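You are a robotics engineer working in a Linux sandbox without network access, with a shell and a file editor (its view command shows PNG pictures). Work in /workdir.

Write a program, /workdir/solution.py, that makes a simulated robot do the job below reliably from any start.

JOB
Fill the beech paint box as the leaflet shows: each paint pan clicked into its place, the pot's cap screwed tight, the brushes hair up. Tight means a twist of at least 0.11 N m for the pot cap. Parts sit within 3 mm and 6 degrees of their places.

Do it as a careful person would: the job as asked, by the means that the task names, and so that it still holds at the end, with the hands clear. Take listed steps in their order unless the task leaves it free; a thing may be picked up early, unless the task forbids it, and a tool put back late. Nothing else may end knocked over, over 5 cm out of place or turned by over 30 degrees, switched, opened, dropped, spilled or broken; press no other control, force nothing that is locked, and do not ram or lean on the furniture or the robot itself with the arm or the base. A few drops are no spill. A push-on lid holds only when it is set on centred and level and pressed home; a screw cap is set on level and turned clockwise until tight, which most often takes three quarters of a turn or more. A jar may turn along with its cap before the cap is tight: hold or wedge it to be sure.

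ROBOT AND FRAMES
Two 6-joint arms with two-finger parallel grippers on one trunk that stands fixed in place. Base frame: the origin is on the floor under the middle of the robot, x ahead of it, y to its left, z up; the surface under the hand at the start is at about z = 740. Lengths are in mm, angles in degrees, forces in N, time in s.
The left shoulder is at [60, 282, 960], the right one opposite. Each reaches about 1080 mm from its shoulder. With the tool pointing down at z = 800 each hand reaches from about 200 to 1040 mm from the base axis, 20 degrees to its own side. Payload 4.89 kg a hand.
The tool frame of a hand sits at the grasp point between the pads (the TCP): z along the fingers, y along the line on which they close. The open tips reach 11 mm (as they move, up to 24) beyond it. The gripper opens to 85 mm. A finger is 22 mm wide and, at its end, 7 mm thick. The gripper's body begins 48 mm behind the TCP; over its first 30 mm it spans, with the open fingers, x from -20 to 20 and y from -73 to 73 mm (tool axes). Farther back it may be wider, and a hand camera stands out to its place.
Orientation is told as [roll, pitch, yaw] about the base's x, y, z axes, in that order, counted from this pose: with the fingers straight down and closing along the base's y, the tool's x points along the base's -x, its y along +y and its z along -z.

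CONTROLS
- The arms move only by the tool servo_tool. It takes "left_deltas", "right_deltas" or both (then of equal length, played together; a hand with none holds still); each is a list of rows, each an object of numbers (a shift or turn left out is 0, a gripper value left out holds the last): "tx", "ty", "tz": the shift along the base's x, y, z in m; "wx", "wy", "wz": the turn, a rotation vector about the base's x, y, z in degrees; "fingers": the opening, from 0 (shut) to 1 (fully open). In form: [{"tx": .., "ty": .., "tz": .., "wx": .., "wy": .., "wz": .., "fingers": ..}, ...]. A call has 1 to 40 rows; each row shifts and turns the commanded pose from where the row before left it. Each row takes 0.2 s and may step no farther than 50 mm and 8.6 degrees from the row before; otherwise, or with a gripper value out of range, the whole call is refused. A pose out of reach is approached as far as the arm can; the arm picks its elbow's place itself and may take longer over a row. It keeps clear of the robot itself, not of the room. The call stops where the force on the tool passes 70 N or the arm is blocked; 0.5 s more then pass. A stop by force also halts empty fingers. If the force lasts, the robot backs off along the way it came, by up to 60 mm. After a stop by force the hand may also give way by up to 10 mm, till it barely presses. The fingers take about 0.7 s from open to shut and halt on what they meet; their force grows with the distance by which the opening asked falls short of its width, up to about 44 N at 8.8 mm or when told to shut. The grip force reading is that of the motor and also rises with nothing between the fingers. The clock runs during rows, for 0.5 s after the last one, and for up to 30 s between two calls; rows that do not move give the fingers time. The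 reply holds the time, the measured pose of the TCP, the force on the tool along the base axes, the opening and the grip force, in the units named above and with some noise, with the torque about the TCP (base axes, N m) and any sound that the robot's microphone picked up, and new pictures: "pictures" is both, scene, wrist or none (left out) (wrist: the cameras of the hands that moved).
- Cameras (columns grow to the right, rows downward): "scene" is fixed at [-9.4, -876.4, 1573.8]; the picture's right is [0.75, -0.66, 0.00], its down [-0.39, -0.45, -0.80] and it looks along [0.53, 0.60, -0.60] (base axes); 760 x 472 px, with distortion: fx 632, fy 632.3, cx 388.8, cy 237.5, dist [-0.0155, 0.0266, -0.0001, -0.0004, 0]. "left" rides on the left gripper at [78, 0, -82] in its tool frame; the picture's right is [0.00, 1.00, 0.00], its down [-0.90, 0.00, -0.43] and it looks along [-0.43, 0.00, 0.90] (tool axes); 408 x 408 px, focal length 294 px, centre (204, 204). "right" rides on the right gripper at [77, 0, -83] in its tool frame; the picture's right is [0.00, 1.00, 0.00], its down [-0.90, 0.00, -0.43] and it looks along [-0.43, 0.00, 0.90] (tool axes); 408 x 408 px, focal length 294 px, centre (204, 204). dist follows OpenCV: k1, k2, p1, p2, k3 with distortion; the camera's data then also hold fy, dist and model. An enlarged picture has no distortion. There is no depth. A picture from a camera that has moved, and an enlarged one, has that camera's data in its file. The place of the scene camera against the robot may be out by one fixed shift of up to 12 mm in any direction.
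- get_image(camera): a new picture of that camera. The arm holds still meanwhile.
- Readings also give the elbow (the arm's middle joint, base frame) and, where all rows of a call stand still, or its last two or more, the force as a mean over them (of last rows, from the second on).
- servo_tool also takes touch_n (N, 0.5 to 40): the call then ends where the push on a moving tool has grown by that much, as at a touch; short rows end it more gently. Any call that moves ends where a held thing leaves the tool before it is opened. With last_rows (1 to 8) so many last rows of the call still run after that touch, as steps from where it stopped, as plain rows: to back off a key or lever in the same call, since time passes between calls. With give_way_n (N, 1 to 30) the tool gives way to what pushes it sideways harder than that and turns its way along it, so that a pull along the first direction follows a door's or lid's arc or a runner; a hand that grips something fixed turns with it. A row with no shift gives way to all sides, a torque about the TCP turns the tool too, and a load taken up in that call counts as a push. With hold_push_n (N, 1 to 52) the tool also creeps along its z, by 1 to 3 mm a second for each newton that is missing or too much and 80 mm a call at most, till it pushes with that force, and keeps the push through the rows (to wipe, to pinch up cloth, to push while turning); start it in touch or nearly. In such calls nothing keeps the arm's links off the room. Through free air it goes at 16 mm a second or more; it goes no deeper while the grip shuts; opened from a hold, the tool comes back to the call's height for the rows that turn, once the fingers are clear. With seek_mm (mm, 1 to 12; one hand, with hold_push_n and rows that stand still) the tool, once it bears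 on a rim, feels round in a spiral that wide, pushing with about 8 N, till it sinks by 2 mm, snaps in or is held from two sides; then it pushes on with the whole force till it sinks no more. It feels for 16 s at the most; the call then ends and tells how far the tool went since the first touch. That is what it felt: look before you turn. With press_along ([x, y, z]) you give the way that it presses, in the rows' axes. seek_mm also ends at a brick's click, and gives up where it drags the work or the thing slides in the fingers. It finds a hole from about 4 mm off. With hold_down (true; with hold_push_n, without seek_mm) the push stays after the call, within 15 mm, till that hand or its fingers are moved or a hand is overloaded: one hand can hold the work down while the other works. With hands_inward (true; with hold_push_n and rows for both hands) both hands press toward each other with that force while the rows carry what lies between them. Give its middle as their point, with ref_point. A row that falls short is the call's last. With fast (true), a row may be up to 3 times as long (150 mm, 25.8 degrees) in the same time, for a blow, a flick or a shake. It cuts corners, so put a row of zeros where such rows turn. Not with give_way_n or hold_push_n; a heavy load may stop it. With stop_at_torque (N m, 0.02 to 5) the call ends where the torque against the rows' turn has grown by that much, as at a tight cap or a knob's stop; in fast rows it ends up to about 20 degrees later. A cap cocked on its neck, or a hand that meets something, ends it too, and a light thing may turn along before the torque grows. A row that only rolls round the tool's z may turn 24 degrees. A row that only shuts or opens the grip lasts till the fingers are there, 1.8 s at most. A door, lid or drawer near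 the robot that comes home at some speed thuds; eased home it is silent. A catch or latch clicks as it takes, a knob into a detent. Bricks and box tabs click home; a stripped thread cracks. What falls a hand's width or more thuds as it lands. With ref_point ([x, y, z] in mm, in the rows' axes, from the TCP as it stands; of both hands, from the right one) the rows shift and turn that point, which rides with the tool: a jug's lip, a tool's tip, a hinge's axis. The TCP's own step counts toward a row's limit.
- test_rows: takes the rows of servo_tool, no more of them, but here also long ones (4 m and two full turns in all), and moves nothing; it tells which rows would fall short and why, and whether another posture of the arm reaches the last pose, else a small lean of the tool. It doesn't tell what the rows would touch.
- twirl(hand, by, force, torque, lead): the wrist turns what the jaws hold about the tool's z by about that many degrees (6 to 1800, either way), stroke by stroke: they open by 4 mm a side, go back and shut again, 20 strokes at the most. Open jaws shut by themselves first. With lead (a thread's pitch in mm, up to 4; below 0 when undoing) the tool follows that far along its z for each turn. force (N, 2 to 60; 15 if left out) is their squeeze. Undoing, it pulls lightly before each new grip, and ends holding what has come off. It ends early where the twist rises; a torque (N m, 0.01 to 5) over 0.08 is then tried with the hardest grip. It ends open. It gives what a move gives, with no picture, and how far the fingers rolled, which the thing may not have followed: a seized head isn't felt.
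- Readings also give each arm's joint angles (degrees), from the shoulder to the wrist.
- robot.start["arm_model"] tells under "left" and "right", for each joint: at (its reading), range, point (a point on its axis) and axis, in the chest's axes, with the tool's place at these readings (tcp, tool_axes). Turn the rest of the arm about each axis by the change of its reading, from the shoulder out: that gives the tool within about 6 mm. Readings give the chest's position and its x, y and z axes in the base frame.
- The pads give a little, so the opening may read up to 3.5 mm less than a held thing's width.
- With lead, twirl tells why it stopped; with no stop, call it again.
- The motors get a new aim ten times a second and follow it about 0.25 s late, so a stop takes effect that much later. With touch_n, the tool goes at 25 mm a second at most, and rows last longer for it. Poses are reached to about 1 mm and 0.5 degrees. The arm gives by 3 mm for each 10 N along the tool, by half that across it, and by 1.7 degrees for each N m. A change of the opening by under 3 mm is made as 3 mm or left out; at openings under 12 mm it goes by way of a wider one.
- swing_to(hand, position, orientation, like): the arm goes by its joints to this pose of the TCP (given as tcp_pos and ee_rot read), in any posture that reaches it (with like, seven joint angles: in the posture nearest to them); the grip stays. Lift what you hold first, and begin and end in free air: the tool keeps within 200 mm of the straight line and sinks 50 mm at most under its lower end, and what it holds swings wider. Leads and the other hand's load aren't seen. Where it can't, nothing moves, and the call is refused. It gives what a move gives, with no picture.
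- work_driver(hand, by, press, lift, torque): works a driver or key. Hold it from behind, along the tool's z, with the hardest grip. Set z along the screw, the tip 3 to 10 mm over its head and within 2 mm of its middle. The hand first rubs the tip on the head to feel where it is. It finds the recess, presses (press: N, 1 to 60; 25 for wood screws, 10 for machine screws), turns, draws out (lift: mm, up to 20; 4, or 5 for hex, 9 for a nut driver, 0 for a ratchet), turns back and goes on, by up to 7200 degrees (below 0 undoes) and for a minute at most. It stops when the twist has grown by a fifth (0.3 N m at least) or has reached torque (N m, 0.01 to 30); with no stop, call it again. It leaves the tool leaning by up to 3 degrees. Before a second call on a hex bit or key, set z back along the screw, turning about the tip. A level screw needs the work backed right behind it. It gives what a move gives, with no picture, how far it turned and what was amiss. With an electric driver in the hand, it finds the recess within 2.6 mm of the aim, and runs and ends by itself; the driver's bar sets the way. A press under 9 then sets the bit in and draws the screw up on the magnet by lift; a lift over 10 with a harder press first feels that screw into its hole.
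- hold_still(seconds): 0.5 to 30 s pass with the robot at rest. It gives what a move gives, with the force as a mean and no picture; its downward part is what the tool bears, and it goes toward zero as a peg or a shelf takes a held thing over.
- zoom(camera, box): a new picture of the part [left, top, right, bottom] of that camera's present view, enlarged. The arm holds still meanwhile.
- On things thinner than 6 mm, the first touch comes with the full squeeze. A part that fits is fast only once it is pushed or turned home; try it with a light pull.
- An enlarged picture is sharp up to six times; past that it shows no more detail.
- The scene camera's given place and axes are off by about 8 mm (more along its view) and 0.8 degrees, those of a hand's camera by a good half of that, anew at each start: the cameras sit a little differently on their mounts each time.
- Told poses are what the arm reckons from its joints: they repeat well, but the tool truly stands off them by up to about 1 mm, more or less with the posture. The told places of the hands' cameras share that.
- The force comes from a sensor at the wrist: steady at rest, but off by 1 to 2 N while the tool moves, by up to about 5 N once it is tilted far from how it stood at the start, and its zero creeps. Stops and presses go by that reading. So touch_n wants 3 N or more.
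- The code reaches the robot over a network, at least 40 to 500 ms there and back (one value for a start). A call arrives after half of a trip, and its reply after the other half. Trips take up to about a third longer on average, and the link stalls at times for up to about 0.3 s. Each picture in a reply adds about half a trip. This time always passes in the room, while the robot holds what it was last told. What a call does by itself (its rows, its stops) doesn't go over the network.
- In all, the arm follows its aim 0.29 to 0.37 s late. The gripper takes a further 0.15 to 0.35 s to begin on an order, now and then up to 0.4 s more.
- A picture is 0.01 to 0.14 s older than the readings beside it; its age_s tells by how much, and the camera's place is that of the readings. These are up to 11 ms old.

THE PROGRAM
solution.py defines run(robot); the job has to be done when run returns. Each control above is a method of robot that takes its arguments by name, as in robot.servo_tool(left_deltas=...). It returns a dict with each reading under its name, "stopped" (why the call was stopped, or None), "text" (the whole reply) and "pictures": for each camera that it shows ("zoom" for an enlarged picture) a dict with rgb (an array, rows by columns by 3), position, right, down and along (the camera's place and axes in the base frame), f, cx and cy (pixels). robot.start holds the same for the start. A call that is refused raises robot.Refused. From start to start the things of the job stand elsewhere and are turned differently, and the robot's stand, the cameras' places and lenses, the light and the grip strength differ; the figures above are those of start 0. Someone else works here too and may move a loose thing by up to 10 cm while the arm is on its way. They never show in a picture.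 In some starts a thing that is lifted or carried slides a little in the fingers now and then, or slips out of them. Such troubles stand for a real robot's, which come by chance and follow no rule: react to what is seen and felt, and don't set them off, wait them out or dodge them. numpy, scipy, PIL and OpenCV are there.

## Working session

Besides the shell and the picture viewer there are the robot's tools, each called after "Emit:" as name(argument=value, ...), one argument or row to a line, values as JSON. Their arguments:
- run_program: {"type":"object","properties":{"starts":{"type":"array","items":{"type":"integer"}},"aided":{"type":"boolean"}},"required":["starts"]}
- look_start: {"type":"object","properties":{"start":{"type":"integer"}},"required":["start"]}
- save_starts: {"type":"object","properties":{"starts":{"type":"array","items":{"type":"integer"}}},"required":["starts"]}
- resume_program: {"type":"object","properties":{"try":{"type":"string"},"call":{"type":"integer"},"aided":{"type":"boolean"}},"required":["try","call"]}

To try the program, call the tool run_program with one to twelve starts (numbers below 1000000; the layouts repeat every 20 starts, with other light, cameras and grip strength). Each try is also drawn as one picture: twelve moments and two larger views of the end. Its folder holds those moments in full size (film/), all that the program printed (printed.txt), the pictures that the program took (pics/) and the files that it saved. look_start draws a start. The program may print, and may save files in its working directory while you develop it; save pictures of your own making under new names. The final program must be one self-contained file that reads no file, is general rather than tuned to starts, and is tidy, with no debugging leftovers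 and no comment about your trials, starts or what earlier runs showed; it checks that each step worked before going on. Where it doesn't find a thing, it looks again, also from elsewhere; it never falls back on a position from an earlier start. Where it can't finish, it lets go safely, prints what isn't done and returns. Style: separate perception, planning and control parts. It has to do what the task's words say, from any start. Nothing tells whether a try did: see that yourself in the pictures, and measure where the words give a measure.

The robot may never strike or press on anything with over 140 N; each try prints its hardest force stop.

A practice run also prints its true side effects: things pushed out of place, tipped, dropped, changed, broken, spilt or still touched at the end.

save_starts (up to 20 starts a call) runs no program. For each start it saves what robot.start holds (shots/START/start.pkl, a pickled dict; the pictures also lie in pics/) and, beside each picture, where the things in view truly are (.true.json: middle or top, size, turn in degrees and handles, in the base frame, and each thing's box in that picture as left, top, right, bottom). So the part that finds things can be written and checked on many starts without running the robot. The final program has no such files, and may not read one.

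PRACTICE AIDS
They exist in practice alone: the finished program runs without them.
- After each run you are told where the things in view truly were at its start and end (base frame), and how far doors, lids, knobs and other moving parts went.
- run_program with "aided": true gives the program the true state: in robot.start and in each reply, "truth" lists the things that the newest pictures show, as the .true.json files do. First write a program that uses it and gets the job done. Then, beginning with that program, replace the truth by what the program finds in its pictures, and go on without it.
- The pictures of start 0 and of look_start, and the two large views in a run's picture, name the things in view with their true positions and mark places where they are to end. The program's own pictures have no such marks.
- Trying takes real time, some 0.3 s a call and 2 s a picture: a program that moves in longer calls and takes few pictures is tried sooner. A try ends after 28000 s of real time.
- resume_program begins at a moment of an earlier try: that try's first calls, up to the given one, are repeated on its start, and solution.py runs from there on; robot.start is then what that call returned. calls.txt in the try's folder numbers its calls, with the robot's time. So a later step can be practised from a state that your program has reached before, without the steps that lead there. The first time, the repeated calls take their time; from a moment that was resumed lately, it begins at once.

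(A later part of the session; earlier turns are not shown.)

```bash
cd /workdir; cat dev/p0*.py; cat dev/p1*.py
```

```text
"""Fill the beech paint box as its leaflet shows.

The file has four parts: geometry (frames, solids, the known shapes of the things),
perception (pictures to poses), planning (poses to safe arm motions) and control
(the robot calls, and the job itself).  Lengths are in mm and angles in degrees.
"""
from copy import copy
from dataclasses import dataclass, field, replace
from functools import cached_property, lru_cache, partial
from itertools import chain, combinations, product
from operator import attrgetter, itemgetter

import cv2
import numpy as np
from numpy.lib.stride_tricks import sliding_window_view
from scipy.optimize import least_squares, linear_sum_assignment
from scipy.spatial import ConvexHull
from scipy.spatial.transform import Rotation, Slerp

# ======================================================================================
# Geometry
# ======================================================================================

X, Y, Z = np.eye(3)
FINGERS_DOWN = np.diag([-1.0, 1.0, -1.0])
first = itemgetter(0)


def rot(vector):
    """The rotation matrix of a rotation vector in degrees."""
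    return cv2.Rodrigues(np.radians(np.asarray(vector, float)))[0]


def rotvec(matrix):
    """The rotation vector, in degrees, of a rotation matrix or a pose."""
    return Rotation.from_matrix(matrix[:3, :3]).as_rotvec(degrees=True)


def frame(position=(0, 0, 0), rotation=np.eye(3)):
    pose = np.eye(4)
    pose[:3, :3], pose[:3, 3] = rotation, position
    return pose


def level(position, yaw=0.0):
    return frame(position, rot(Z * yaw))


def turned(vector):
    return frame(rotation=rot(vector))


def shifted(pose, by):
    """The pose moved along the base's axes."""
    return frame(by) @ pose


def swivelled(pose, pivot, turn):
    """The pose turned about a point, by a rotation vector along the base's axes."""
    return frame(pivot, rot(turn)) @ shifted(pose, -pivot)


def inverse(pose):
    return frame(-pose[:3, :3].T @ pose[:3, 3], pose[:3, :3].T)


def apply(pose, points):
    return np.asarray(points, float) @ pose[:3, :3].T + pose[:3, 3]


def norm(vectors):
    return np.linalg.norm(vectors, axis=-1)


def unit(vectors):
    return vectors / (norm(vectors)[..., None] + 1e-12)


def yaw_of(pose):
    return np.degrees(np.arctan2(pose[1, 0], pose[0, 0]))


def angle_between(a, b):
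    return np.degrees(np.arccos(np.clip(unit(a) @ unit(b), -1, 1)))


def apart(a, b):
    """The level distance between two poses."""
    return norm(a[:2, 3] - b[:2, 3])


def alike(a, b, distance, angle):
    """Whether two poses differ by less than that."""
    return norm(a[:3, 3] - b[:3, 3]) < distance and norm(rotvec(a @ inverse(b))) < angle


def turn_between(a, b):
    """The least turn that takes one direction to another."""
    return unit(np.cross(a, b)) * angle_between(a, b)


def tilt_of(pose):
    return angle_between(pose[:3, 2], Z)


def upward(pose):
    """The axis of a pose's own frame that points up most."""
    axis = np.argmax(abs(pose[2, :3]))
    return np.eye(3)[axis] * np.sign(pose[2, axis])


def block(x, y, z):
    """The corners of a block with these spans."""
    return np.array(list(product(x, y, z)), float)


def rectangle(x, y, z):
    return block(x, y, [z])[[0, 2, 3, 1]]


def circle(radius, z, centre=(0, 0), count=40):
    angles = np.linspace(0, 2 * np.pi, count, endpoint=False)
    return np.c_[radius * np.cos(angles), radius * np.sin(angles), 0 * angles] + [*centre, z]


def lathe(*profile, count=40):
    """The corners of a round solid, from (radius, z) pairs."""
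    return np.vstack([circle(radius, z, count=count) for radius, z in profile])


class Solid:
    """A convex solid, with the edges that a camera can see on it.

    Its outline always counts as an edge; its sharp edges count if it has creases.
    Marks are closed lines on its top or bottom, like the rim of a pocket.
    """

    def __init__(self, corners, marks=(), creases=False, rounding=0.0, step=2.0):
        self.corners = np.asarray(corners, float)
        self.marks, self.creases, self.rounding, self.step = marks, creases, rounding, step
        self.planes = np.unique(ConvexHull(self.corners).equations.round(4), axis=0)
        self.centre = (self.corners.min(0) + self.corners.max(0)) / 2
        self.radius = norm(self.corners - self.centre).max()

    def distance(self, points):
        """How far the points lie outside at least; below zero they are inside."""
        return (points @ self.planes[:, :3].T + self.planes[:, 3]).max(-1)

    def hides(self, eye, points, margin):
        """Which points the solid, grown by the margin, hides from the eye."""
        hidden = np.zeros(len(points), bool)
        rays = points - eye
        near = norm(np.cross(unit(rays), self.centre - eye)) < self.radius + 2 * abs(margin)
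        rate = rays[near] @ self.planes[:, :3].T + 1e-9
        reach = (margin - self.planes[:, :3] @ eye - self.planes[:, 3]) / rate
        enters = np.where(rate < 0, reach, 0).max(1)
        leaves = np.where(rate > 0, reach, 1).min(1)
        hidden[near] = enters < np.minimum(leaves, 1)
        return hidden

    @cached_property
    def edges(self):
        """Rows of point, direction, the two faces' normals, length and whether it is sharp."""
        corners = self.corners
        if self.rounding:
            ball = unit(block(*[range(-2, 3)] * 3))
            inner = corners - self.rounding * np.sign(corners - self.centre)
            corners = (inner[:, None] + self.rounding * ball).reshape(-1, 3)
        hull, lines = ConvexHull(corners), []
        normals = hull.equations[:, :3]
        for face, neighbours in enumerate(hull.neighbors):
            for opposite, other in enumerate(neighbours):
                cosine = normals[face] @ normals[other]
                if other > face and cosine < 0.9999:
                    a, b = corners[np.delete(hull.simplices[face], opposite)]
                    lines.append((a, b, normals[face], normals[other],
                                  self.creases and cosine < 0.5))
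        for mark in self.marks:
            normal = Z * np.sign(mark[0, 2] - self.centre[2])
            lines += [(a, b, normal, normal, True) for a, b in zip(mark, np.roll(mark, 1, 0))]
        rows = []
        for a, b, face, other, sharp in lines:
            count = int(np.ceil(norm(b - a) / self.step))
            rows += [[*(a + (b - a) * (i + 0.5) / count), *unit(b - a), *face, *other,
                      norm(b - a) / count, sharp] for i in range(count)]
        return np.array(rows)


@dataclass(eq=False)
class Shape:
    """Solids in a frame whose origin lies under the middle of the upright thing."""
    kind: str
    solids: list
    period: float = 360     # it looks the same when turned by this about its z; 0 if round
    face: np.ndarray = None  # points that show its colour
    grasp: np.ndarray = None  # where it is taken, if not by its middle

    @cached_property
    def corners(self):
        return np.vstack([solid.corners for solid in self.solids])

    @cached_property
    def centre(self):
        return (self.corners.min(0) + self.corners.max(0)) / 2

    @cached_property
    def size(self):
        return np.ptp(self.corners, axis=0)

    @cached_property
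    def radius(self):
        return norm(self.corners - self.centre).max()

    @property
    def slender(self):
        return bool(self.size[2] > 5 * self.size[0])

    def middle(self, pose):
        return apply(pose, self.centre)

    def lowest(self, pose):
        return apply(pose, self.corners)[:, 2].min()

    def lowered(self, pose, height):
        """The pose moved up or down until its lowest point is at this height."""
        return shifted(pose, Z * (height - self.lowest(pose)))

    def bottom(self, up):
        """How far its lowest point lies along this direction of its own frame."""
        return (self.corners @ up).min()

    def resting(self, up, position, yaw):
        """Its pose on a level surface, with this direction of its own frame up."""
        tip_over = np.cross(up, Z) if abs(up[2]) < 0.5 else X
        pose = level(position, yaw) @ turned(tip_over * angle_between(up, Z))
        return pose @ frame(-self.centre + up * (self.centre @ up - self.bottom(up)))

    def settled(self, pose):
        """The pose with a round thing's x turned up, and made level if it nearly is."""
        if not self.period:
            pose = pose @ turned(Z * np.degrees(np.arctan2(pose[2, 1], pose[2, 0])))
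        up = pose[:3, :3] @ upward(pose)
        if np.radians(angle_between(up, Z)) * self.radius < 1.2:
            pose = swivelled(pose, self.middle(pose), turn_between(up, Z))
        return pose


def both(half):
    return -half, half


def patch(x, y, z):
    return block(np.linspace(*x, 7), np.linspace(*y, 7), [z])


def brush_shape(kind, tip):
    handle = Solid(lathe((2.8, 0), (4.2, 3), (4.35, 50), (3.9, 87.5), count=24))
    ferrule = Solid(lathe((3.7, 87.5), (3.35, 110), count=16))
    hair = Solid(lathe((3.35, 110), (4.05, 115.3), *tip, count=12))
    face = lathe(*[(1.0, z) for z in range(10, 85, 4)], count=3)
    return Shape(kind, [handle, ferrule, hair], 0, face, Z * 52)


def easel(front, half_width):
    foot = block((front, 520), both(half_width), [0])
    return Solid(np.vstack([foot, block((front + 135, 520), both(half_width), [265])]), step=20)


BOARD_TOP = 20.0
BOX = Shape("paint box", [
    Solid(block(both(125), both(76.5), (0, BOARD_TOP)), creases=True, step=3, marks=[
        rectangle((-25.94, 17.74), (48.75, 68.32), BOARD_TOP),
        rectangle((64.23, 101.76), (15.81, 53.24), BOARD_TOP),
        circle(24.88, BOARD_TOP, (83.02, -35.57))]),
    Solid(block((-114.0, 25.25), (-7.83, 28.89), (BOARD_TOP, 24))),
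    Solid(block((-114.0, 25.25), (-62.87, -26.23), (BOARD_TOP, 24))),
    Solid(block((-120.93, -42.32), (46.71, 72.34), (BOARD_TOP, 46)), creases=True, marks=[
        circle(5.24, 46, (x, 59.64), 24) for x in (-103.16, -60.16)])])
PAN = Shape("pan", [Solid(block(both(9.4), both(14.95), (0.1, 9.9)), creases=True, step=1.2,
                          marks=[rectangle(both(7.95), both(13.5), 10)])],
            180, patch(both(5), both(10), 10))
ERASER = Shape("eraser", [Solid(block(both(21), both(9), (0, 16)), rounding=2)],
               180, patch(both(17), both(6), 16))
DISH = Shape("dish", [Solid(lathe((24, 0), (24, 17), count=60), creases=True, marks=[
    circle(21, 17, count=60)])], 0, circle(22.5, 17))
POT = Shape("pot", [Solid(block(both(18), both(18), (0, 35)), rounding=2),
                    Solid(lathe((13.5, 35), (13.5, 44)), creases=True, marks=[circle(10.4, 44)])],
            90, circle(12, 44), Z * 22)
CAP = Shape("cap", [Solid(lathe((17.1, 0), (17.1, 12.8), (16.1, 14)), creases=True, marks=[
    circle(16.7, 13.5), circle(14.6, 0)])], 0, patch(both(9), both(9), 14))
RED_BRUSH = brush_shape("red brush", [(2.6, 124.2), (0.4, 131)])
GREEN_BRUSH = brush_shape("green brush", [(3.7, 128.2)])
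LEAFLET = Shape("leaflet", [easel(0, 212), easel(225, 330)])
BRUSH_REST = Shape("brush rest", [Solid(block((x - 5.5, x + 5.5), both(22), (0, 20)))
                                  for x in (25, 80)])
BRUSH_HEIGHT = 16.0
RESTING_UPS = {PAN: (Z, -Z, X, Y), ERASER: (Z, X), DISH: (Z, -Z, X), POT: (Z, -Z, X),
               CAP: (Z, -Z, X), RED_BRUSH: (X,), GREEN_BRUSH: (X,)}
TRUNK = Shape("trunk", [Solid(lathe((130, 0), (130, 1500), count=12))])
OPEN = 85.0


def tip_reach(gap):
    """How far the finger tips reach beyond the TCP."""
    return np.interp(gap, [0, 8, 17, 30, 38.4, 47.2, 59.2, OPEN],
                     [23.9, 24.2, 24.1, 23.6, 22.6, 21.5, 19.2, 10.8])


@lru_cache(None)
def hand_shape(gap):
    """What a hand's camera sees of it, in the tool frame; the finger tips come first."""
    inner, tip = gap / 2, tip_reach(gap)
    finger = [(11, (inner, inner + 7.5), (tip - 37.5, tip)),
              (7, (inner, inner + 13.5), (tip - 40, tip - 6.5)),
              (14, (inner, inner + 32), (tip - 58, tip - 40)),
              (18, (min(inner, 10), max(inner + 33, 65)), (-92, tip - 50))]
    blocks = [block(both(x), side * np.array(y), z) for x, y, z in finger for side in (1, -1)]
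    palm = block(both(20), both(42), (-95, -47))
    return Shape("hand", [Solid(corners) for corners in blocks + [palm]])


WRIST = [block((-54, -30), both(16), (-123, -79)), block((45, 101), both(16), (-123, -79))]


PAN_SHELL = (-0.05, 0.0, 0.1)


@dataclass(eq=False)
class Thing:
    name: str
    shape: Shape
    tint: tuple             # greenness, warmth and brightness against the table
    home: np.ndarray        # its pose in the frame of the box, or of its base
    depth: float            # how far above its home it meets the rim of its seat
    proud: float = 0.0      # how far above its home it stands until it is clicked or screwed in
    base: "Thing" = None    # the thing that it goes on
    pose: np.ndarray = None
    lost: bool = True       # its pose, if any, is only where it was last
    fast: bool = False      # clicked in or screwed tight
    done: bool = False

    @property
    def entered(self):
        """Under this height above its home it is inside its seat."""
        return (self.proud + self.depth) / 2 + 1


def things_in_order():
    """The leaflet's parts in the order of its steps."""
    paints = {"yellow": (0.47, 1.42, -0.22), "orange": (-0.04, 1.34, -0.38),
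              "red": (-0.64, 1.09, -0.62), "pink": (-0.52, 0.33, -0.02),
              "purple": (-0.60, -0.32, -0.47), "blue": (-0.31, -0.99, -0.55),
              "teal": (0.35, -0.97, -0.38), "green": (0.53, 0.0, -0.64),
              "beige": (0.05, 0.63, -0.07), "brown": (-0.16, 0.61, -0.71),
              "grey": (-0.07, -0.11, -0.20), "black": (-0.07, -0.03, -0.95)}
    slots = [(-44.38 + 22.8 * (k - 2.5), y, 21) for y in (10.53, -44.55) for k in range(6)]
    pans = [Thing(name + " pan", PAN, tint, frame(slot), 3, 1.7)
            for (name, tint), slot in zip(paints.items(), slots)]
    pot = Thing("pot", POT, (-0.04, -0.11, 0.24), frame((83.0, 34.52, 8)), 12)
    return pans + [
        Thing("eraser", ERASER, (-0.29, 0.38, -0.03), frame((-4.1, 58.53, 15)), 5),
        Thing("dish", DISH, (-0.05, 0.01, 0.21), frame((83.02, -35.57, 15)), 5),
        pot,
        Thing("cap", CAP, (-0.04, -0.68, -0.21), frame(35 * Z), 9, 5, pot),
        Thing("red brush", RED_BRUSH, (-0.55, 0.9, -0.65), frame((-103.16, 59.64, 24)), 22),
        Thing("green brush", GREEN_BRUSH, (0.35, -0.35, -0.7), frame((-60.16, 59.64, 24)), 22)]


@dataclass
class World:
    """What is known to stand on the table."""
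    things: list
    table: float = 740.0
    box: np.ndarray = None
    box_doubt: float = 0.0      # how far the box may have been moved since it was seen
    leaflet: np.ndarray = None
    brush_rests: dict = field(default_factory=dict)

    def move_box(self, pose):
        for thing in self.things:
            if thing.done:
                thing.pose = pose @ inverse(self.box) @ thing.pose
        self.box, self.box_doubt = pose, 0.0

    def record(self, thing, pose):
        """Notes where a thing lies; a brush that lies high and level has its rest under it."""
        thing.pose, thing.lost = pose, False
        if thing.shape.slender and abs(pose[2, 2]) < 0.06 \
                and abs(pose[2, 3] - self.table - BRUSH_HEIGHT) < 4:
            self.brush_rests[thing.name] = level(
                (*pose[:2, 3], self.table), np.degrees(np.arctan2(pose[1, 2], pose[0, 2])))

    def home(self, thing, like=None):
        """The thing's place, turned about its z as like the given pose as may be."""
        home = (thing.base.pose if thing.base else self.box) @ thing.home
        if like is None:
            return home
        yaw, period = yaw_of(inverse(home) @ like), thing.shape.period
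        return home @ turned(Z * (period * round(yaw / period) if period else yaw))

    def off_home(self, thing, pose):
        """How far aside from its place the thing's middle is, how far above, how far turned."""
        miss = inverse(self.home(thing, pose)) @ pose
        shift = thing.shape.middle(miss) - thing.shape.centre
        return norm(shift[:2]), shift[2], norm(rotvec(miss))

    def on_seat(self, thing, pose):
        """Whether this pose is the thing's place, but for the last press or turn."""
        aside, above, turn = self.off_home(thing, pose)
        return aside < 2.4 and turn < 6 and above < (thing.entered if thing.proud else 3)

    def near_home(self, thing):
        return self.off_home(thing, thing.pose)[0] < 30

    def stances(self, thing):
        """The poses that a thing may have in its place; a brush has room to lean."""
        home = self.home(thing, thing.pose)
        leans = block(*[(0, -3.5, 3.5)] * 2, [0]) if thing.shape.slender else [0 * Z]
        return [swivelled(home, apply(home, 10 * Z), lean) for lean in leans]

    def parts(self, *without):
        return [(thing.shape, thing.pose, 1.0) for thing in self.things
                if thing.pose is not None and thing not in without]

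    def fixtures(self):
        bodies = [(BOX, self.box, 0.0), (LEAFLET, self.leaflet, 8.0)]
        bodies += [(BRUSH_REST, pose, 0.5) for pose in self.brush_rests.values()]
        return [body for body in bodies if body[1] is not None]

    def known_bodies(self):
        """What explains a patch in a picture."""
        lost = [thing for thing in self.things if thing.lost]
        return [(shape, pose, 5.0) for shape, pose, _ in self.parts(*lost) + self.fixtures()]

    def obstacles(self, *without):
        return self.parts(*without) + self.fixtures() + [(TRUNK, frame(), 0.0)]

    def screens(self, thing):
        """What may hide the thing from a camera."""
        return self.parts(thing) + [(BOX, self.box, -0.5)]

    def distances(self, points, bodies, limit=30.0):
        """How far each point lies from the table and the bodies, up to the limit."""
        least = np.minimum(points[:, 2] - self.table, limit)
        for shape, pose, margin in bodies:
            near = norm(points - shape.middle(pose)) < shape.radius + margin + least
            if near.any():
                local = apply(inverse(pose), points[near])
                for solid in shape.solids:
                    least[near] = np.minimum(least[near], solid.distance(local) - margin)
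        return least

    def room(self, points, margins, bodies):
        """By how much, up to 30, the points keep more than their margins from everything."""
        return (self.distances(points, bodies, margins + 30) - margins).min()
```

```bash
cd /workdir; cat dev/p2*.py
```

```text
# ======================================================================================
# Perception
# ======================================================================================

def camera_pose(data):
    axes = np.array([data["right"], data["down"], data["along"]]).T
    return frame(data["position"], Rotation.from_matrix(axes).as_matrix())


@dataclass
class Eye:
    """A hand camera: its told place on the tool, and how it truly differs from that."""
    mount: np.ndarray
    error: np.ndarray = field(default_factory=frame)
    scale: float = 1.0
    doubt: float = 8.0      # how far off the hand may seem in its pictures
    middle: float = 0.0     # where along the tool's y it sees the middle between the fingers
    table_tint: tuple = (0.07, 0.0, 4.9)


class Picture:
    def __init__(self, data, eye, gap):
        self.rgb = np.asarray(data["rgb"], np.float32)
        self.eye, self.gap, self.told = eye, gap, camera_pose(data)
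        self.told_focus, self.centre = data["f"], np.array([data["cx"], data["cy"]]) - 0.5
        self.tool = self.told @ inverse(eye.mount)
        self.size = np.array(self.rgb.shape[1::-1])
        self.blurs = {}

    @property
    def pose(self):
        return self.told @ self.eye.error

    @property
    def focus(self):
        return self.told_focus * self.eye.scale

    @property
    def hand(self):
        """The hand in view; what lies between its fingers is left free."""
        return hand_shape(round(self.gap + 4.5)), self.tool, self.eye.doubt

    def seen_from(self, tool, gap):
        """The same camera at another pose of the tool, to tell what would be in view."""
        view = copy(self)
        view.tool, view.told, view.gap = tool, tool @ self.eye.mount, gap
        return view

    def project(self, points):
        local = apply(inverse(self.pose), points)
        return local[..., :2] / np.maximum(local[..., 2:], 1) * self.focus + self.centre

    def rays(self, pixels):
        across = (np.asarray(pixels, float) - self.centre) / self.focus
        return np.concatenate([across, np.ones_like(across[..., :1])], -1) @ self.pose[:3, :3].T

    def ground(self, pixels, height):
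        """The points at this height that the pixels show."""
        rays, eye = self.rays(pixels), self.pose[:3, 3]
        return eye + rays * (height - eye[2]) / np.minimum(rays[..., 2:], -1e-3)

    def density(self, point):
        """Pixels for each mm at this point."""
        return self.focus / apply(inverse(self.pose), point)[..., 2]

    def contains(self, pixels, border=0):
        return ((pixels >= border) & (pixels <= self.size - 1 - border)).all(-1)

    def blurred(self, sigma):
        octave = round(2 * np.log2(max(sigma, 0.7)))
        if octave not in self.blurs:
            self.blurs[octave] = cv2.GaussianBlur(self.rgb, (0, 0), 2 ** (octave / 2))
        return self.blurs[octave]

    def covered(self, bodies):
        """The mask of the pixels that these (shape, pose, margin) may cover."""
        mask = np.zeros(self.rgb.shape[:2], np.uint8)
        for shape, pose, margin in bodies:
            for solid in shape.solids:
                grown = solid.corners + margin * np.sign(solid.corners - solid.centre)
                points = apply(pose, grown)
                if apply(inverse(self.pose), points)[:, 2].max() > 40:
                    outline = cv2.convexHull(self.project(points).round().astype(np.int32))
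                    cv2.fillConvexPoly(mask, outline, 1)
        return mask > 0


def sample(image, pixels):
    pixels = np.asarray(pixels, np.float32)
    return cv2.remap(image, pixels[..., 0], pixels[..., 1], cv2.INTER_LINEAR,
                     borderMode=cv2.BORDER_REPLICATE)


# ---- Fitting a known shape to the edges in pictures ------------------------------------

def hidden(camera, points, bodies):
    """Which points the bodies, each (shape, pose, margin), hide from a camera at that place."""
    result = np.zeros(len(points), bool)
    for shape, pose, margin in bodies:
        back = inverse(pose)
        eye, local = apply(back, camera), apply(back, points)
        if norm(np.cross(unit(local - eye), shape.centre - eye)).min(initial=1e9) \
                < shape.radius + 2 * margin:
            for solid in shape.solids:
                result |= solid.hides(eye, local, margin)
    return result


def visible_edges(picture, shape, pose, bodies=()):
    """The shape's edge points in view: in its own frame, with their pixels, normals, lengths."""
    eye, parts = apply(inverse(pose), picture.pose[:3, 3]), []
    for solid in shape.solids:
        edges = solid.edges
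        rays = eye - edges[:, :3]
        facing = [(rays * edges[:, k:k + 3]).sum(1) > 0 for k in (6, 9)]
        edges = edges[(facing[0] != facing[1]) | (facing[0] & (edges[:, 13] > 0))]
        for other in shape.solids:
            if other is not solid:
                edges = edges[~other.hides(eye, edges[:, :3], -0.1)]
        parts.append(edges)
    edges = np.vstack(parts)
    edges = edges[picture.contains(picture.project(apply(pose, edges[:, :3])), 4)]
    edges = edges[~hidden(picture.pose[:3, 3], apply(pose, edges[:, :3]), bodies)]
    points = apply(pose, edges[:, :3])
    pixels = picture.project(points)
    along = picture.project(points + 0.1 * edges[:, 3:6] @ pose[:3, :3].T) - pixels
    lengths = edges[:, 12] * norm(along) / (0.1 * picture.density(points))
    return edges[:, :3], pixels, unit(along)[:, ::-1] * [1, -1], lengths


@dataclass
class Matches:
    """Edge points of a shape, and the lines in a picture on which they were found."""
    picture: Picture
    points: np.ndarray
    pixels: np.ndarray
    normals: np.ndarray
    weights: np.ndarray
    length: float

    def misses(self, pose):
        """How far, in mm, the points lie from their lines."""
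        points = apply(pose, self.points)
        offsets = ((self.picture.project(points) - self.pixels) * self.normals).sum(1)
        return offsets / self.picture.density(points)

    def slopes(self, pose, pivot):
        """How the misses change with a shift and with a turn about the pivot."""
        camera, points = self.picture.pose, apply(pose, self.points)
        local = apply(inverse(camera), points)
        depth = -(local[:, :2] * self.normals).sum(1) / local[:, 2]
        shift = np.c_[self.normals, depth] @ camera[:3, :3].T
        return np.c_[shift, np.radians(np.cross(points - pivot, shift))]


def match_edges(picture, shape, pose, radius, bodies):
    """Looks across each edge, up to the radius, for the clearest step in colour."""
    points, pixels, normals, lengths = visible_edges(picture, shape, pose, bodies)
    if len(points) == 0:
        return Matches(picture, points, pixels, normals, lengths, 0.0)
    reach = max(2.5, radius * np.median(picture.density(apply(pose, points))))
    count = int(np.clip(reach / 0.6, 5, 12))
    spacing = reach / count
    offsets = np.arange(-count - 1, count + 2) * spacing
    line = pixels[:, None] + normals[:, None] * offsets[:, None]
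    beside = (normals[:, ::-1] * [1, -1])[:, None] * max(1.2, spacing)
    image = picture.blurred(0.8 * spacing)
    profile = sum(sample(image, line + k * beside) for k in (-1, 0, 1)) / 3
    steps = norm(profile[:, 2:] - profile[:, :-2])
    peaks = (steps[:, 1:-1] >= steps[:, :-2]) & (steps[:, 1:-1] > steps[:, 2:])
    nearness = np.exp(-(offsets[2:-2] / reach) ** 2)
    best = (np.sqrt(steps[:, 1:-1]) * peaks * nearness).argmax(1)
    rows = np.arange(len(points))
    before, peak, after = (steps[rows, best + k] for k in range(3))
    found = offsets[best + 2] + spacing * np.clip(
        0.5 * (after - before) / np.maximum(2 * peak - before - after, 1e-6), -1, 1)
    contrast = peak / (profile[rows, best + 2].mean(1) + 25)
    weights = lengths * peaks[rows, best] * np.clip((contrast - 0.02) / 0.05, 0, 1)
    return Matches(picture, points, pixels + normals * found[:, None], normals, weights,
                   lengths.sum())


@dataclass
class Fit:
    pose: np.ndarray
    matches: list
    tolerance: float

    @property
    def length(self):
        """The length of the edges in view."""
        return sum(each.length for each in self.matches)

    @property
    def support(self):
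        """The share of the edges in view that the pictures bear out within the tolerance."""
        return sum(each.weights @ (abs(each.misses(self.pose)) < self.tolerance)
                   for each in self.matches) / (self.length + 10)


def fit(pictures, shape, pose, radii, spread, bodies=(), prior=None, axes=np.eye(3)):
    """Fits a pose to the pictures' edges.

    The spread tells how far it may lie from the prior: three shifts and three turns,
    along the given axes.
    """
    prior = pose if prior is None else prior
    stiffness = np.kron(np.eye(2), axes.T) / np.array(spread)[:, None]
    matches = []
    for radius in radii:
        matches = [match_edges(picture, shape, pose, radius, [picture.hand, *bodies])
                   for picture in pictures]
        weights = np.concatenate([each.weights for each in matches])
        for tolerance in (0.6 * radius, 0.3 * radius, 0.2 * radius):
            pivot = shape.middle(pose)
            misses = np.concatenate([each.misses(pose) for each in matches])
            slopes = np.vstack([each.slopes(pose, pivot) for each in matches])
            trust = weights / (1 + (misses / tolerance) ** 2) ** 2 / (0.7 * radius) ** 2
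            drift = np.r_[pivot - shape.middle(prior), rotvec(pose @ inverse(prior))]
            step = -np.linalg.solve(
                slopes.T @ (slopes * trust[:, None]) + stiffness.T @ stiffness,
                slopes.T @ (misses * trust) + stiffness.T @ stiffness @ drift)
            pose = shifted(swivelled(pose, pivot, step[3:]), step[:3])
    return Fit(pose, matches, 0.6 * radii[-1])


class Clues:
    """Maps of a picture over which a shape can be slid by up to the reach.

    The first twelve show edges, by their direction; the given layers follow them.
    """

    def __init__(self, picture, point, cell, reach, layers=()):
        self.picture = picture
        self.scale = min(1.0, 1 / (cell * picture.density(point)))
        self.span = int(np.ceil(reach * picture.density(point) * self.scale))
        image = np.log(self.shrunk(picture.blurred(0.6 / self.scale)) + 20)
        dx, dy = (cv2.Sobel(image, cv2.CV_32F, k, 1 - k, scale=0.25) for k in (1, 0))
        across = np.array([norm(dx * np.cos(angle) + dy * np.sin(angle))
                           for angle in np.arange(12) * np.pi / 12])
        edges = np.maximum(across - 1.5 * np.roll(across, 6, 0), 0)
        maps = np.float32([*(edges / (edges + 0.12)), *map(self.shrunk, layers)])
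        maps = np.pad(maps, [(0, 0)] + [(self.span + 1, self.span + 1)] * 2)
        self.windows = sliding_window_view(maps, (2 * self.span + 1,) * 2, (1, 2))

    def shrunk(self, image):
        return cv2.resize(image, None, fx=self.scale, fy=self.scale)

    def sums(self, layers, pixels, weights):
        """For each shift, the weighted sum of what the layers show at the shifted pixels."""
        columns, rows = ((pixels + 0.5) * self.scale + 0.5).round().astype(int).T
        return np.tensordot(np.float32(weights), self.windows[layers, rows, columns], 1)

    def edge_scores(self, shape, pose, bodies=()):
        _, pixels, normals, lengths = visible_edges(self.picture, shape, pose, bodies)
        bins = np.round(np.arctan2(normals[:, 1], normals[:, 0]) * 12 / np.pi).astype(int) % 12
        return self.sums(bins, pixels, lengths / (lengths.sum() + 10))

    def layer_scores(self, layer, points):
        pixels = self.picture.project(points)
        pixels = pixels[self.picture.contains(pixels, 4)]
        return self.sums(12 + layer, pixels, np.full(len(pixels), 1 / len(points)))

    def shifts(self, point, places):
        """The rows and columns of the scores that take the point to these places."""
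        moves = (self.picture.project(places) - self.picture.project(point)) * self.scale
        return tuple(np.clip(moves.round().astype(int) + self.span, 0, 2 * self.span).T[::-1])


def search(picture, shape, poses, reach, cell, bodies=()):
    """The score and the pose whose edges fit best when shifted across the view."""
    clues = Clues(picture, shape.middle(poses[0]), cell, reach)
    scores, pose = max(((clues.edge_scores(shape, pose, [picture.hand, *bodies]), pose)
                        for pose in poses), key=lambda option: option[0].max())
    shift = np.array(np.unravel_index(scores.argmax(), scores.shape))[::-1] - clues.span
    shift = shift / clues.scale / picture.density(shape.middle(pose))
    return scores.max(), shifted(pose, picture.pose[:3, :2] @ shift)


def finger_middle(pictures):
    """Where along the tool's y the pictures show the middle between the open fingers."""
    shifts, sides = [], []
    for picture in pictures:
        tool, tips = picture.tool, Shape("tips", hand_shape(round(picture.gap)).solids[:2])
        matches = match_edges(picture, tips, tool, 2.5, [])
        slopes = matches.slopes(tool, tool[:3, 3])[:, :3] @ tool[:3, 1]
        inner = (abs(slopes) > 0.8) & (abs(matches.points[:, 1]) < picture.gap / 2 + 3) \
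            & (matches.weights > 0)
        shifts.extend(-matches.misses(tool)[inner] / slopes[inner])
        sides.extend(matches.points[inner, 1] > 0)
    return np.mean([np.median(np.compress(np.equal(sides, side), shifts)) for side in (0, 1)])


def agreed_matches(result):
    """The fit's matches, without those that it doesn't bear out."""
    return [replace(each, weights=each.weights * (abs(each.misses(result.pose)) < 0.3))
            for each in result.matches]


def calibrate(eye, views, box, height_doubt):
    """Finds the camera's true mounting and focus from views of the box, each a list of matches.

    The arm stands a little off its told pose in each view.  Returns the box's pose, and by
    how many times the usual amount the views disagree.
    """
    spread = np.r_[5, 5, 5, 1, 1, 1, 0.7, 30, 30, height_doubt, 0.15, 0.15, 10,
                   np.tile([0.5, 0.5, 0.5, 0.1, 0.1, 0.1], len(views))]

    def misses(values):
        eye.error, eye.scale = frame(values[:3], rot(values[3:6])), 1 + values[6] / 100
        result = [values / spread]
        for view, slack in zip(views, values[13:].reshape(-1, 6)):
            tool = view[0].picture.tool
            pose = (tool @ frame(slack[:3], rot(slack[3:])) @ inverse(tool)
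                    @ box @ frame(values[7:10], rot(values[10:13])))
            result += [each.misses(pose) * np.sqrt(each.weights) / 1.5 for each in view]
        return np.concatenate(result)

    values = least_squares(misses, np.zeros(len(spread))).x
    disagreement = abs(misses(values)[13:len(spread)]).max()
    return box @ frame(values[7:10], rot(values[10:13])), disagreement
```

```bash
cd /workdir; cat dev/p3*.py
```

```text
# ---- Colours -----------------------------------------------------------------------------

def tints(picture):
    """Greenness, warmth and brightness; shadows change only the last."""
    red, green, blue = np.moveaxis(np.log(picture.blurred(1.2) + 6), -1, 0)
    return np.stack([green - (red + blue) / 2, red - blue, (red + green + blue) / 3], -1)


def table_tint(picture):
    """The tint of the pale green table; where little of it shows, the one learnt before."""
    tint, table = tints(picture), np.array(picture.eye.table_tint)
    for greenness, warmth in ((0.04, 0.35), (0.025, 0.2)):
        plain = (abs(tint[..., :2] - table[:2]) < [greenness, warmth]).all(-1)
        plain &= tint[..., 2] > np.log(55)
        if plain.mean() > 0.08:
            table = np.median(tint[plain], axis=0)
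    return table


@lru_cache(16)
def against_table(picture):
    return np.float32(tints(picture) - table_tint(picture))


def bare_table(tint):
    return (abs(tint[..., 0]) < 0.03) & (abs(tint[..., 1]) < 0.2) & (tint[..., 2] > -1.2)


def bare_wood(tint):
    return (abs(tint[..., 0]) < 0.07) & (tint[..., 1] > 0.38) & (tint[..., 1] < 1.3)


def has_hue(seen, tint):
    seen, tint = seen[..., :2], np.array(tint[:2])
    return (unit(seen) @ unit(tint) > 0.94) & (norm(seen) > 0.45 * norm(tint))


def tints_at(picture, points):
    return sample(against_table(picture), picture.project(points)[None])[0]


def colour_of(picture, shape, pose):
    """The tint of the shape's face, against the table right around it."""
    around = np.vstack([circle(shape.radius + extra, 0) for extra in (8, 14)])
    ring = tints_at(picture, around + shape.middle(pose))
    ring = ring[bare_table(ring)]
    table = np.median(ring, axis=0) if len(ring) > 8 else np.zeros(3)
    return np.median(tints_at(picture, apply(pose, shape.face)), axis=0) - table


def colour_gap(seen, tint, shading=0.22):
    """How unlike two tints are; strong colours vary more from camera to camera."""
    strength = norm(tint[:2])
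    return norm((seen - np.array(tint)) / [0.04 + 0.09 * strength, 0.09 + 0.1 * strength, shading])


def likeness(seen, tint):
    """From 0 to 1, how well what is seen could be this tint, in light or shade."""
    return np.float32(1 / (1 + (colour_gap(seen, tint, 0.35) / 3) ** 4))


def coloured_points(picture, shape, pose):
    """Points that show the thing's colour, and whether that is the white of a pan's shell."""
    shell = shape is PAN and angle_between(pose[:3, 2], picture.pose[:3, 3] - pose[:3, 3]) > 70
    return apply(pose, shape.face - 5 * Z * shell), shell


def has_its_colour(pictures, world, thing, pose):
    """Whether the thing's colour shows at this pose; in its place, only a pan's has to."""
    if thing.shape is not PAN and alike(pose, world.home(thing, pose), 8, 8):
        return True
    shares = []
    for picture in pictures:
        points, shell = coloured_points(picture, thing.shape, pose)
        shown = ~hidden(picture.pose[:3, 3], points, world.screens(thing))
        if shown.any():
            seen = tints_at(picture, points[shown])
            shares.append(likeness(seen, PAN_SHELL if shell else thing.tint).mean())
    log('  colour', thing.name, np.array(shares))
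    return bool(shares) and np.median(shares) > 0.4


# ---- Finding the things as they were laid out --------------------------------------------

def match_from_above(pictures, probes, yaws, table, cell=4.0):
    """The score and the level pose at which most probes hit.

    A probe is a test on a picture's tints, points of one height that should pass it,
    and its weight.
    """
    xs, ys = np.arange(200, 1150, cell), np.arange(-750, 750, cell)
    views = [(picture, against_table(picture), ~picture.covered([picture.hand]))
             for picture in pictures]
    maps, pad = [], int(300 / cell)
    for test, points, _ in probes:
        grid = np.stack(np.broadcast_arrays(xs[:, None], ys, table + points[0, 2]), -1)
        votes, seen = 0, 1e-3
        for picture, tint, clear in views:
            pixels = picture.project(grid)
            valid = picture.contains(pixels) * sample(np.float32(clear), pixels)
            votes = votes + valid * (2 * sample(np.float32(test(tint)), pixels) - 1)
            seen = seen + valid
        maps.append(np.pad(np.float32(votes / seen), pad))
    best = (-np.inf, None)
    for yaw in yaws:
        score = np.zeros((len(xs), len(ys)), np.float32)
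        for votes, (_, points, weight) in zip(maps, probes):
            offsets = (points @ rot(Z * yaw).T / cell).round().astype(int) + pad
            score += sum(votes[i:i + len(xs), j:j + len(ys)] for i, j, _ in offsets) \
                * np.float32(weight / len(points))
        score = cv2.GaussianBlur(score, (0, 0), 1)
        if score.max() > best[0]:
            i, j = np.unravel_index(score.argmax(), score.shape)
            best = score.max(), level([xs[i], ys[j], table], yaw)
    return best


def find_box(pictures, table):
    along, across = np.linspace(-120, 120, 13), np.linspace(-71, 71, 7)
    rim = np.vstack([block(along, both(71), [BOARD_TOP]), block(both(120), across, [BOARD_TOP]),
                     block((45, 115), across, [BOARD_TOP])])
    around = np.vstack([block(along, both(90), [10]), block(both(138), across, [10])])
    trays = block(np.linspace(-108, 19, 7), (-57, -32, -2, 23), [24])
    probes = [(bare_wood, rim, 0.5), (bare_table, around, 0.25),
              (lambda tint: ~bare_wood(tint) & ~bare_table(tint), trays, 0.25)]
    score, pose = match_from_above(pictures, probes, np.arange(0, 360, 5), table)
    log('find_box', round(score, 2), P6(pose))
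    return pose if score > 0.45 else None


def find_leaflet(pictures, table):
    width = np.linspace(-195, 195, 14)
    probes = [(bare_table, block((-6, -14), width, [0]), 0.25),
              (bare_table, block([4], width, [6]), -0.25)]
    for rise in (20, 60, 100):
        probes.append((bare_table, block([rise * 0.51], (-204, -190, 190, 204), [rise]), -0.08))
        probes.append((bare_table, block([rise * 0.51], (-230, -216, 216, 230), [rise]), 0.08))
    score, pose = match_from_above(pictures, probes, np.arange(-40, 41, 1.5), table)
    log('find_leaflet', round(score, 2), P6(pose))
    return pose if score > 0.5 else None


def strange_spots(picture, table, bodies):
    """The middles and sizes of the patches on the table that the bodies don't explain."""
    plain = bare_table(against_table(picture))
    known = picture.covered(bodies)
    hand = picture.covered([picture.hand])
    strange = np.uint8(~plain & ~known & ~hand)
    strange = cv2.morphologyEx(strange, cv2.MORPH_OPEN, np.ones((3, 3)))
    strange = cv2.morphologyEx(strange, cv2.MORPH_CLOSE, np.ones((3, 3)))
    cut_off = cv2.dilate(np.uint8(hand), np.ones((5, 5)), borderValue=1) > 0
    count, labels = cv2.connectedComponents(strange)
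    for label in range(1, count):
        spot = labels == label
        points = picture.ground(np.argwhere(spot)[:, ::-1], table + 10)
        middle, radius = cv2.minEnclosingCircle(np.float32(points[:, :2]))
        if 9 < radius < 100 and not (spot & cut_off).any():
            yield np.array([*middle, table + 10]), 2 * radius


@dataclass
class Sighting:
    shape: Shape
    pose: np.ndarray
    quality: float
    tint: np.ndarray

    @property
    def body(self):
        """What it explains in a picture; a brush has its rest around it."""
        return self.shape, self.pose, 22.0 if self.shape.slender else 5.0


def sighting(picture, shape, poses, reach, spread, bodies=(), cell=0.7):
    """Looks for the shape at the height of these poses, give or take the reach."""
    score, pose = search(picture, shape, poses, reach, cell, bodies)
    middle, height = shape.middle(pose), shape.middle(poses[0])[2]
    pose = shifted(pose, picture.ground(picture.project(middle), height) - middle)
    result = fit([picture], shape, pose, cell * np.array([2, 1.4, 1]), spread, bodies)
    return Sighting(shape, result.pose, (score + result.support) / 2,
                    colour_of(picture, shape, result.pose))


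def recognise(picture, spot, shapes, table):
    """What may stand upright at the spot; the shape that fits best comes first."""
    found = []
    for shape in shapes:
        place = picture.ground(picture.project(spot), table + shape.centre[2])
        poses = [level((*place[:2], table), yaw) for yaw in range(0, shape.period or 1, 6)]
        found.append(sighting(picture, shape, poses, 13, (8, 8, 1, 0.3, 0.3, 8)))
    return sorted(found, key=lambda each: -each.quality)


def long_patches(picture, tint, height, bodies):
    """The middles and yaws of the patches of this tint that are shaped like a brush's handle."""
    painted = has_hue(against_table(picture), tint) & ~picture.covered([picture.hand, *bodies])
    count, labels = cv2.connectedComponents(
        cv2.morphologyEx(np.uint8(painted), cv2.MORPH_CLOSE, np.ones((3, 3))))
    for label in range(1, count):
        points = picture.ground(np.argwhere(labels == label)[:, ::-1], height)
        if len(points) > 40:
            _, spread, axes = np.linalg.svd(points - points.mean(0), full_matrices=False)
            if 55 < np.ptp(points @ axes[0]) < 125 and spread[0] > 4 * spread[1]:
                yield points.mean(0), np.degrees(np.arctan2(axes[0, 1], axes[0, 0]))


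def recognise_brush(picture, brush, middle, yaw):
    """The brush along this line; its coloured handle tells which way it points."""
    found = []
    for way in (0, 180):
        poses = [level(middle, yaw + way + turn) @ turned(Y * 90) @ frame(-44 * Z)
                 for turn in range(-8, 9, 2)]
        seen = sighting(picture, brush.shape, poses, 16, (8, 8, 1, 1, 1, 5))
        along = np.arange(2, 126, 2)
        painted = has_hue(tints_at(picture, apply(seen.pose, np.outer(along, Z))), brush.tint)
        found.append((seen.quality + (painted == (along < 88)).mean(), seen))
    return max(found, key=first)[1]


def assign(sightings, things):
    """Pairs things with the sightings that have their shape and colour."""
    costs = np.full((len(things), len(sightings)), 4.0)
    for (i, thing), (j, seen) in product(enumerate(things), enumerate(sightings)):
        if seen.shape is thing.shape:
            costs[i, j] = min(colour_gap(seen.tint, thing.tint), 4)
    return [(things[i], sightings[j])
            for i, j in zip(*linear_sum_assignment(costs)) if costs[i, j] < 4]


# ---- Finding a thing that may lie anyhow, in pictures from several sides -----------------

def judge(pictures, world, thing, pose, radii, turn=8.0, par=0.5):
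    """Fits the pose, and weighs the edges that speak for it against those that don't.

    In the weighing each picture may stand a little off, as the arm does.
    """
    shape, screens = thing.shape, world.screens(thing)
    pose = fit(pictures, shape, pose, radii, (4, 4, 4, turn, turn, turn), screens).pose
    views = [fit([picture], shape, pose, radii[-2:], (0.3, 0.3, 0.3, 0.1, 0.1, 0.1), screens)
             for picture in pictures]
    evidence = sum(view.length * (view.support - par) for view in views)
    log('  judge', thing.name, round(evidence), 'support', np.array([v.support for v in views]), 'length', round(sum(v.length for v in views)), thing.shape.middle(pose), 'up', pose[2, :3])
    return evidence * has_its_colour(pictures, world, thing, pose), pose


class Locator:
    """Tries a thing in all the poses in which it may have come to rest."""

    def __init__(self, pictures, world, thing, middle, cell):
        self.pictures, self.world, self.thing, self.cell = pictures, world, thing, cell
        self.clues = [Clues(picture, middle, cell, 48, [
            likeness(against_table(picture), tint) for tint in (thing.tint, PAN_SHELL)])
            for picture in pictures]

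    def placer(self, middle, reach, rise):
        """A function from a rotation to the score and pose of its best place near the middle."""
        world, shape = self.world, self.thing.shape
        across = np.arange(-reach, reach, self.cell)
        places = middle + np.stack(np.meshgrid(
            across, across, np.arange(-rise, rise, 1.5 * self.cell)), -1).reshape(-1, 3)
        clear = world.distances(places, world.parts(self.thing))
        places, clear = places[clear > 2], clear[clear > 2]
        clear = np.minimum(clear, world.distances(places, world.fixtures()))
        places, clear = places[clear > -1], clear[clear > -1]
        shifts = [clues.shifts(middle, places) for clues in self.clues]

        def place(rotation):
            pose = frame(middle, rotation) @ frame(-shape.centre)
            under = middle[2] - shape.lowest(pose)
            scores = np.zeros(len(places), np.float32)
            for clues, shift in zip(self.clues, shifts):
                points, shell = coloured_points(clues.picture, shape, pose)
                scores += (clues.edge_scores(shape, pose)
                           + 0.4 * clues.layer_scores(int(shell), points))[shift]
            scores *= (places[:, 2] - under > world.table - 2) & (clear < under + 14)
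            if not scores.any():
                return 0.0, pose
            return scores.max(), shifted(pose, places[scores.argmax()] - middle)

        return place

    def guesses(self, middle, reach):
        """The likeliest level poses within the reach."""
        shape, found = self.thing.shape, []
        step = min(8.0, np.degrees(4 / shape.radius))
        offsets = np.arange(-(reach // 50), reach // 50 + 1) * 50
        for tile in block(offsets, offsets, [0]):
            if norm(tile) <= reach + 10:
                place = self.placer(np.r_[(middle + tile)[:2], self.world.table + 28], 25, 26)
                for up in RESTING_UPS[shape]:
                    yaws = np.arange(0, (shape.period or 1) if up[2] else 360, step)
                    found.append(max((place(shape.resting(up, (0, 0, 0), yaw)[:3, :3])
                                      for yaw in yaws), key=first))
        return [pose for _, pose in sorted(found, key=first)[-8:]]

    def tilted(self, pose):
        """The best pose near this one, however it may be propped up."""
        place = self.placer(self.thing.shape.middle(pose), 9, 12)
        for turns in (block(range(-36, 37, 12), range(-36, 37, 12), [0]),
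                      block(*[(-6, 0, 6)] * 3), block(*[(-3, 0, 3)] * 3)):
            _, pose = max((place(rot(turn) @ pose[:3, :3]) for turn in turns), key=first)
        return pose


def locate(pictures, world, thing, middle, reach):
    """The thing's pose, if the pictures show it within the reach of the point; else None."""
    cell = max(0.7, 1.8 / pictures[0].density(middle))
    locator = Locator(pictures, world, thing, middle, cell)
    poses = locator.guesses(middle, reach)
    poses += [locator.tilted(pose) for pose in poses] + world.stances(thing)
    radii = cell * np.array([2.5, 1.7, 1.2, 0.8])
    evidence, pose = max((judge(pictures, world, thing, pose, radii) for pose in poses), key=first)
    log('locate', thing.name, 'evidence', round(evidence), thing.shape.middle(pose), 'up', pose[2, :3])
    return thing.shape.settled(pose) if evidence > 35 else None


def at_home(pictures, world, thing):
    """Whether the pictures show the thing in its place, and all the way down."""
    radii = (3, 2, 1.2, 0.8) if thing.shape.slender else (1.2, 0.9, 0.7)
    evidence, pose = max((judge(pictures, world, thing, pose, radii, 1.5, 0.4)
                          for pose in world.stances(thing)), key=first)
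    above = world.off_home(thing, pose)[1]
    log('at_home', thing.name, round(evidence), np.array(world.off_home(thing, pose)))
    return evidence > 0 and world.on_seat(thing, pose) and not (thing.proud and above > 1.2)
```

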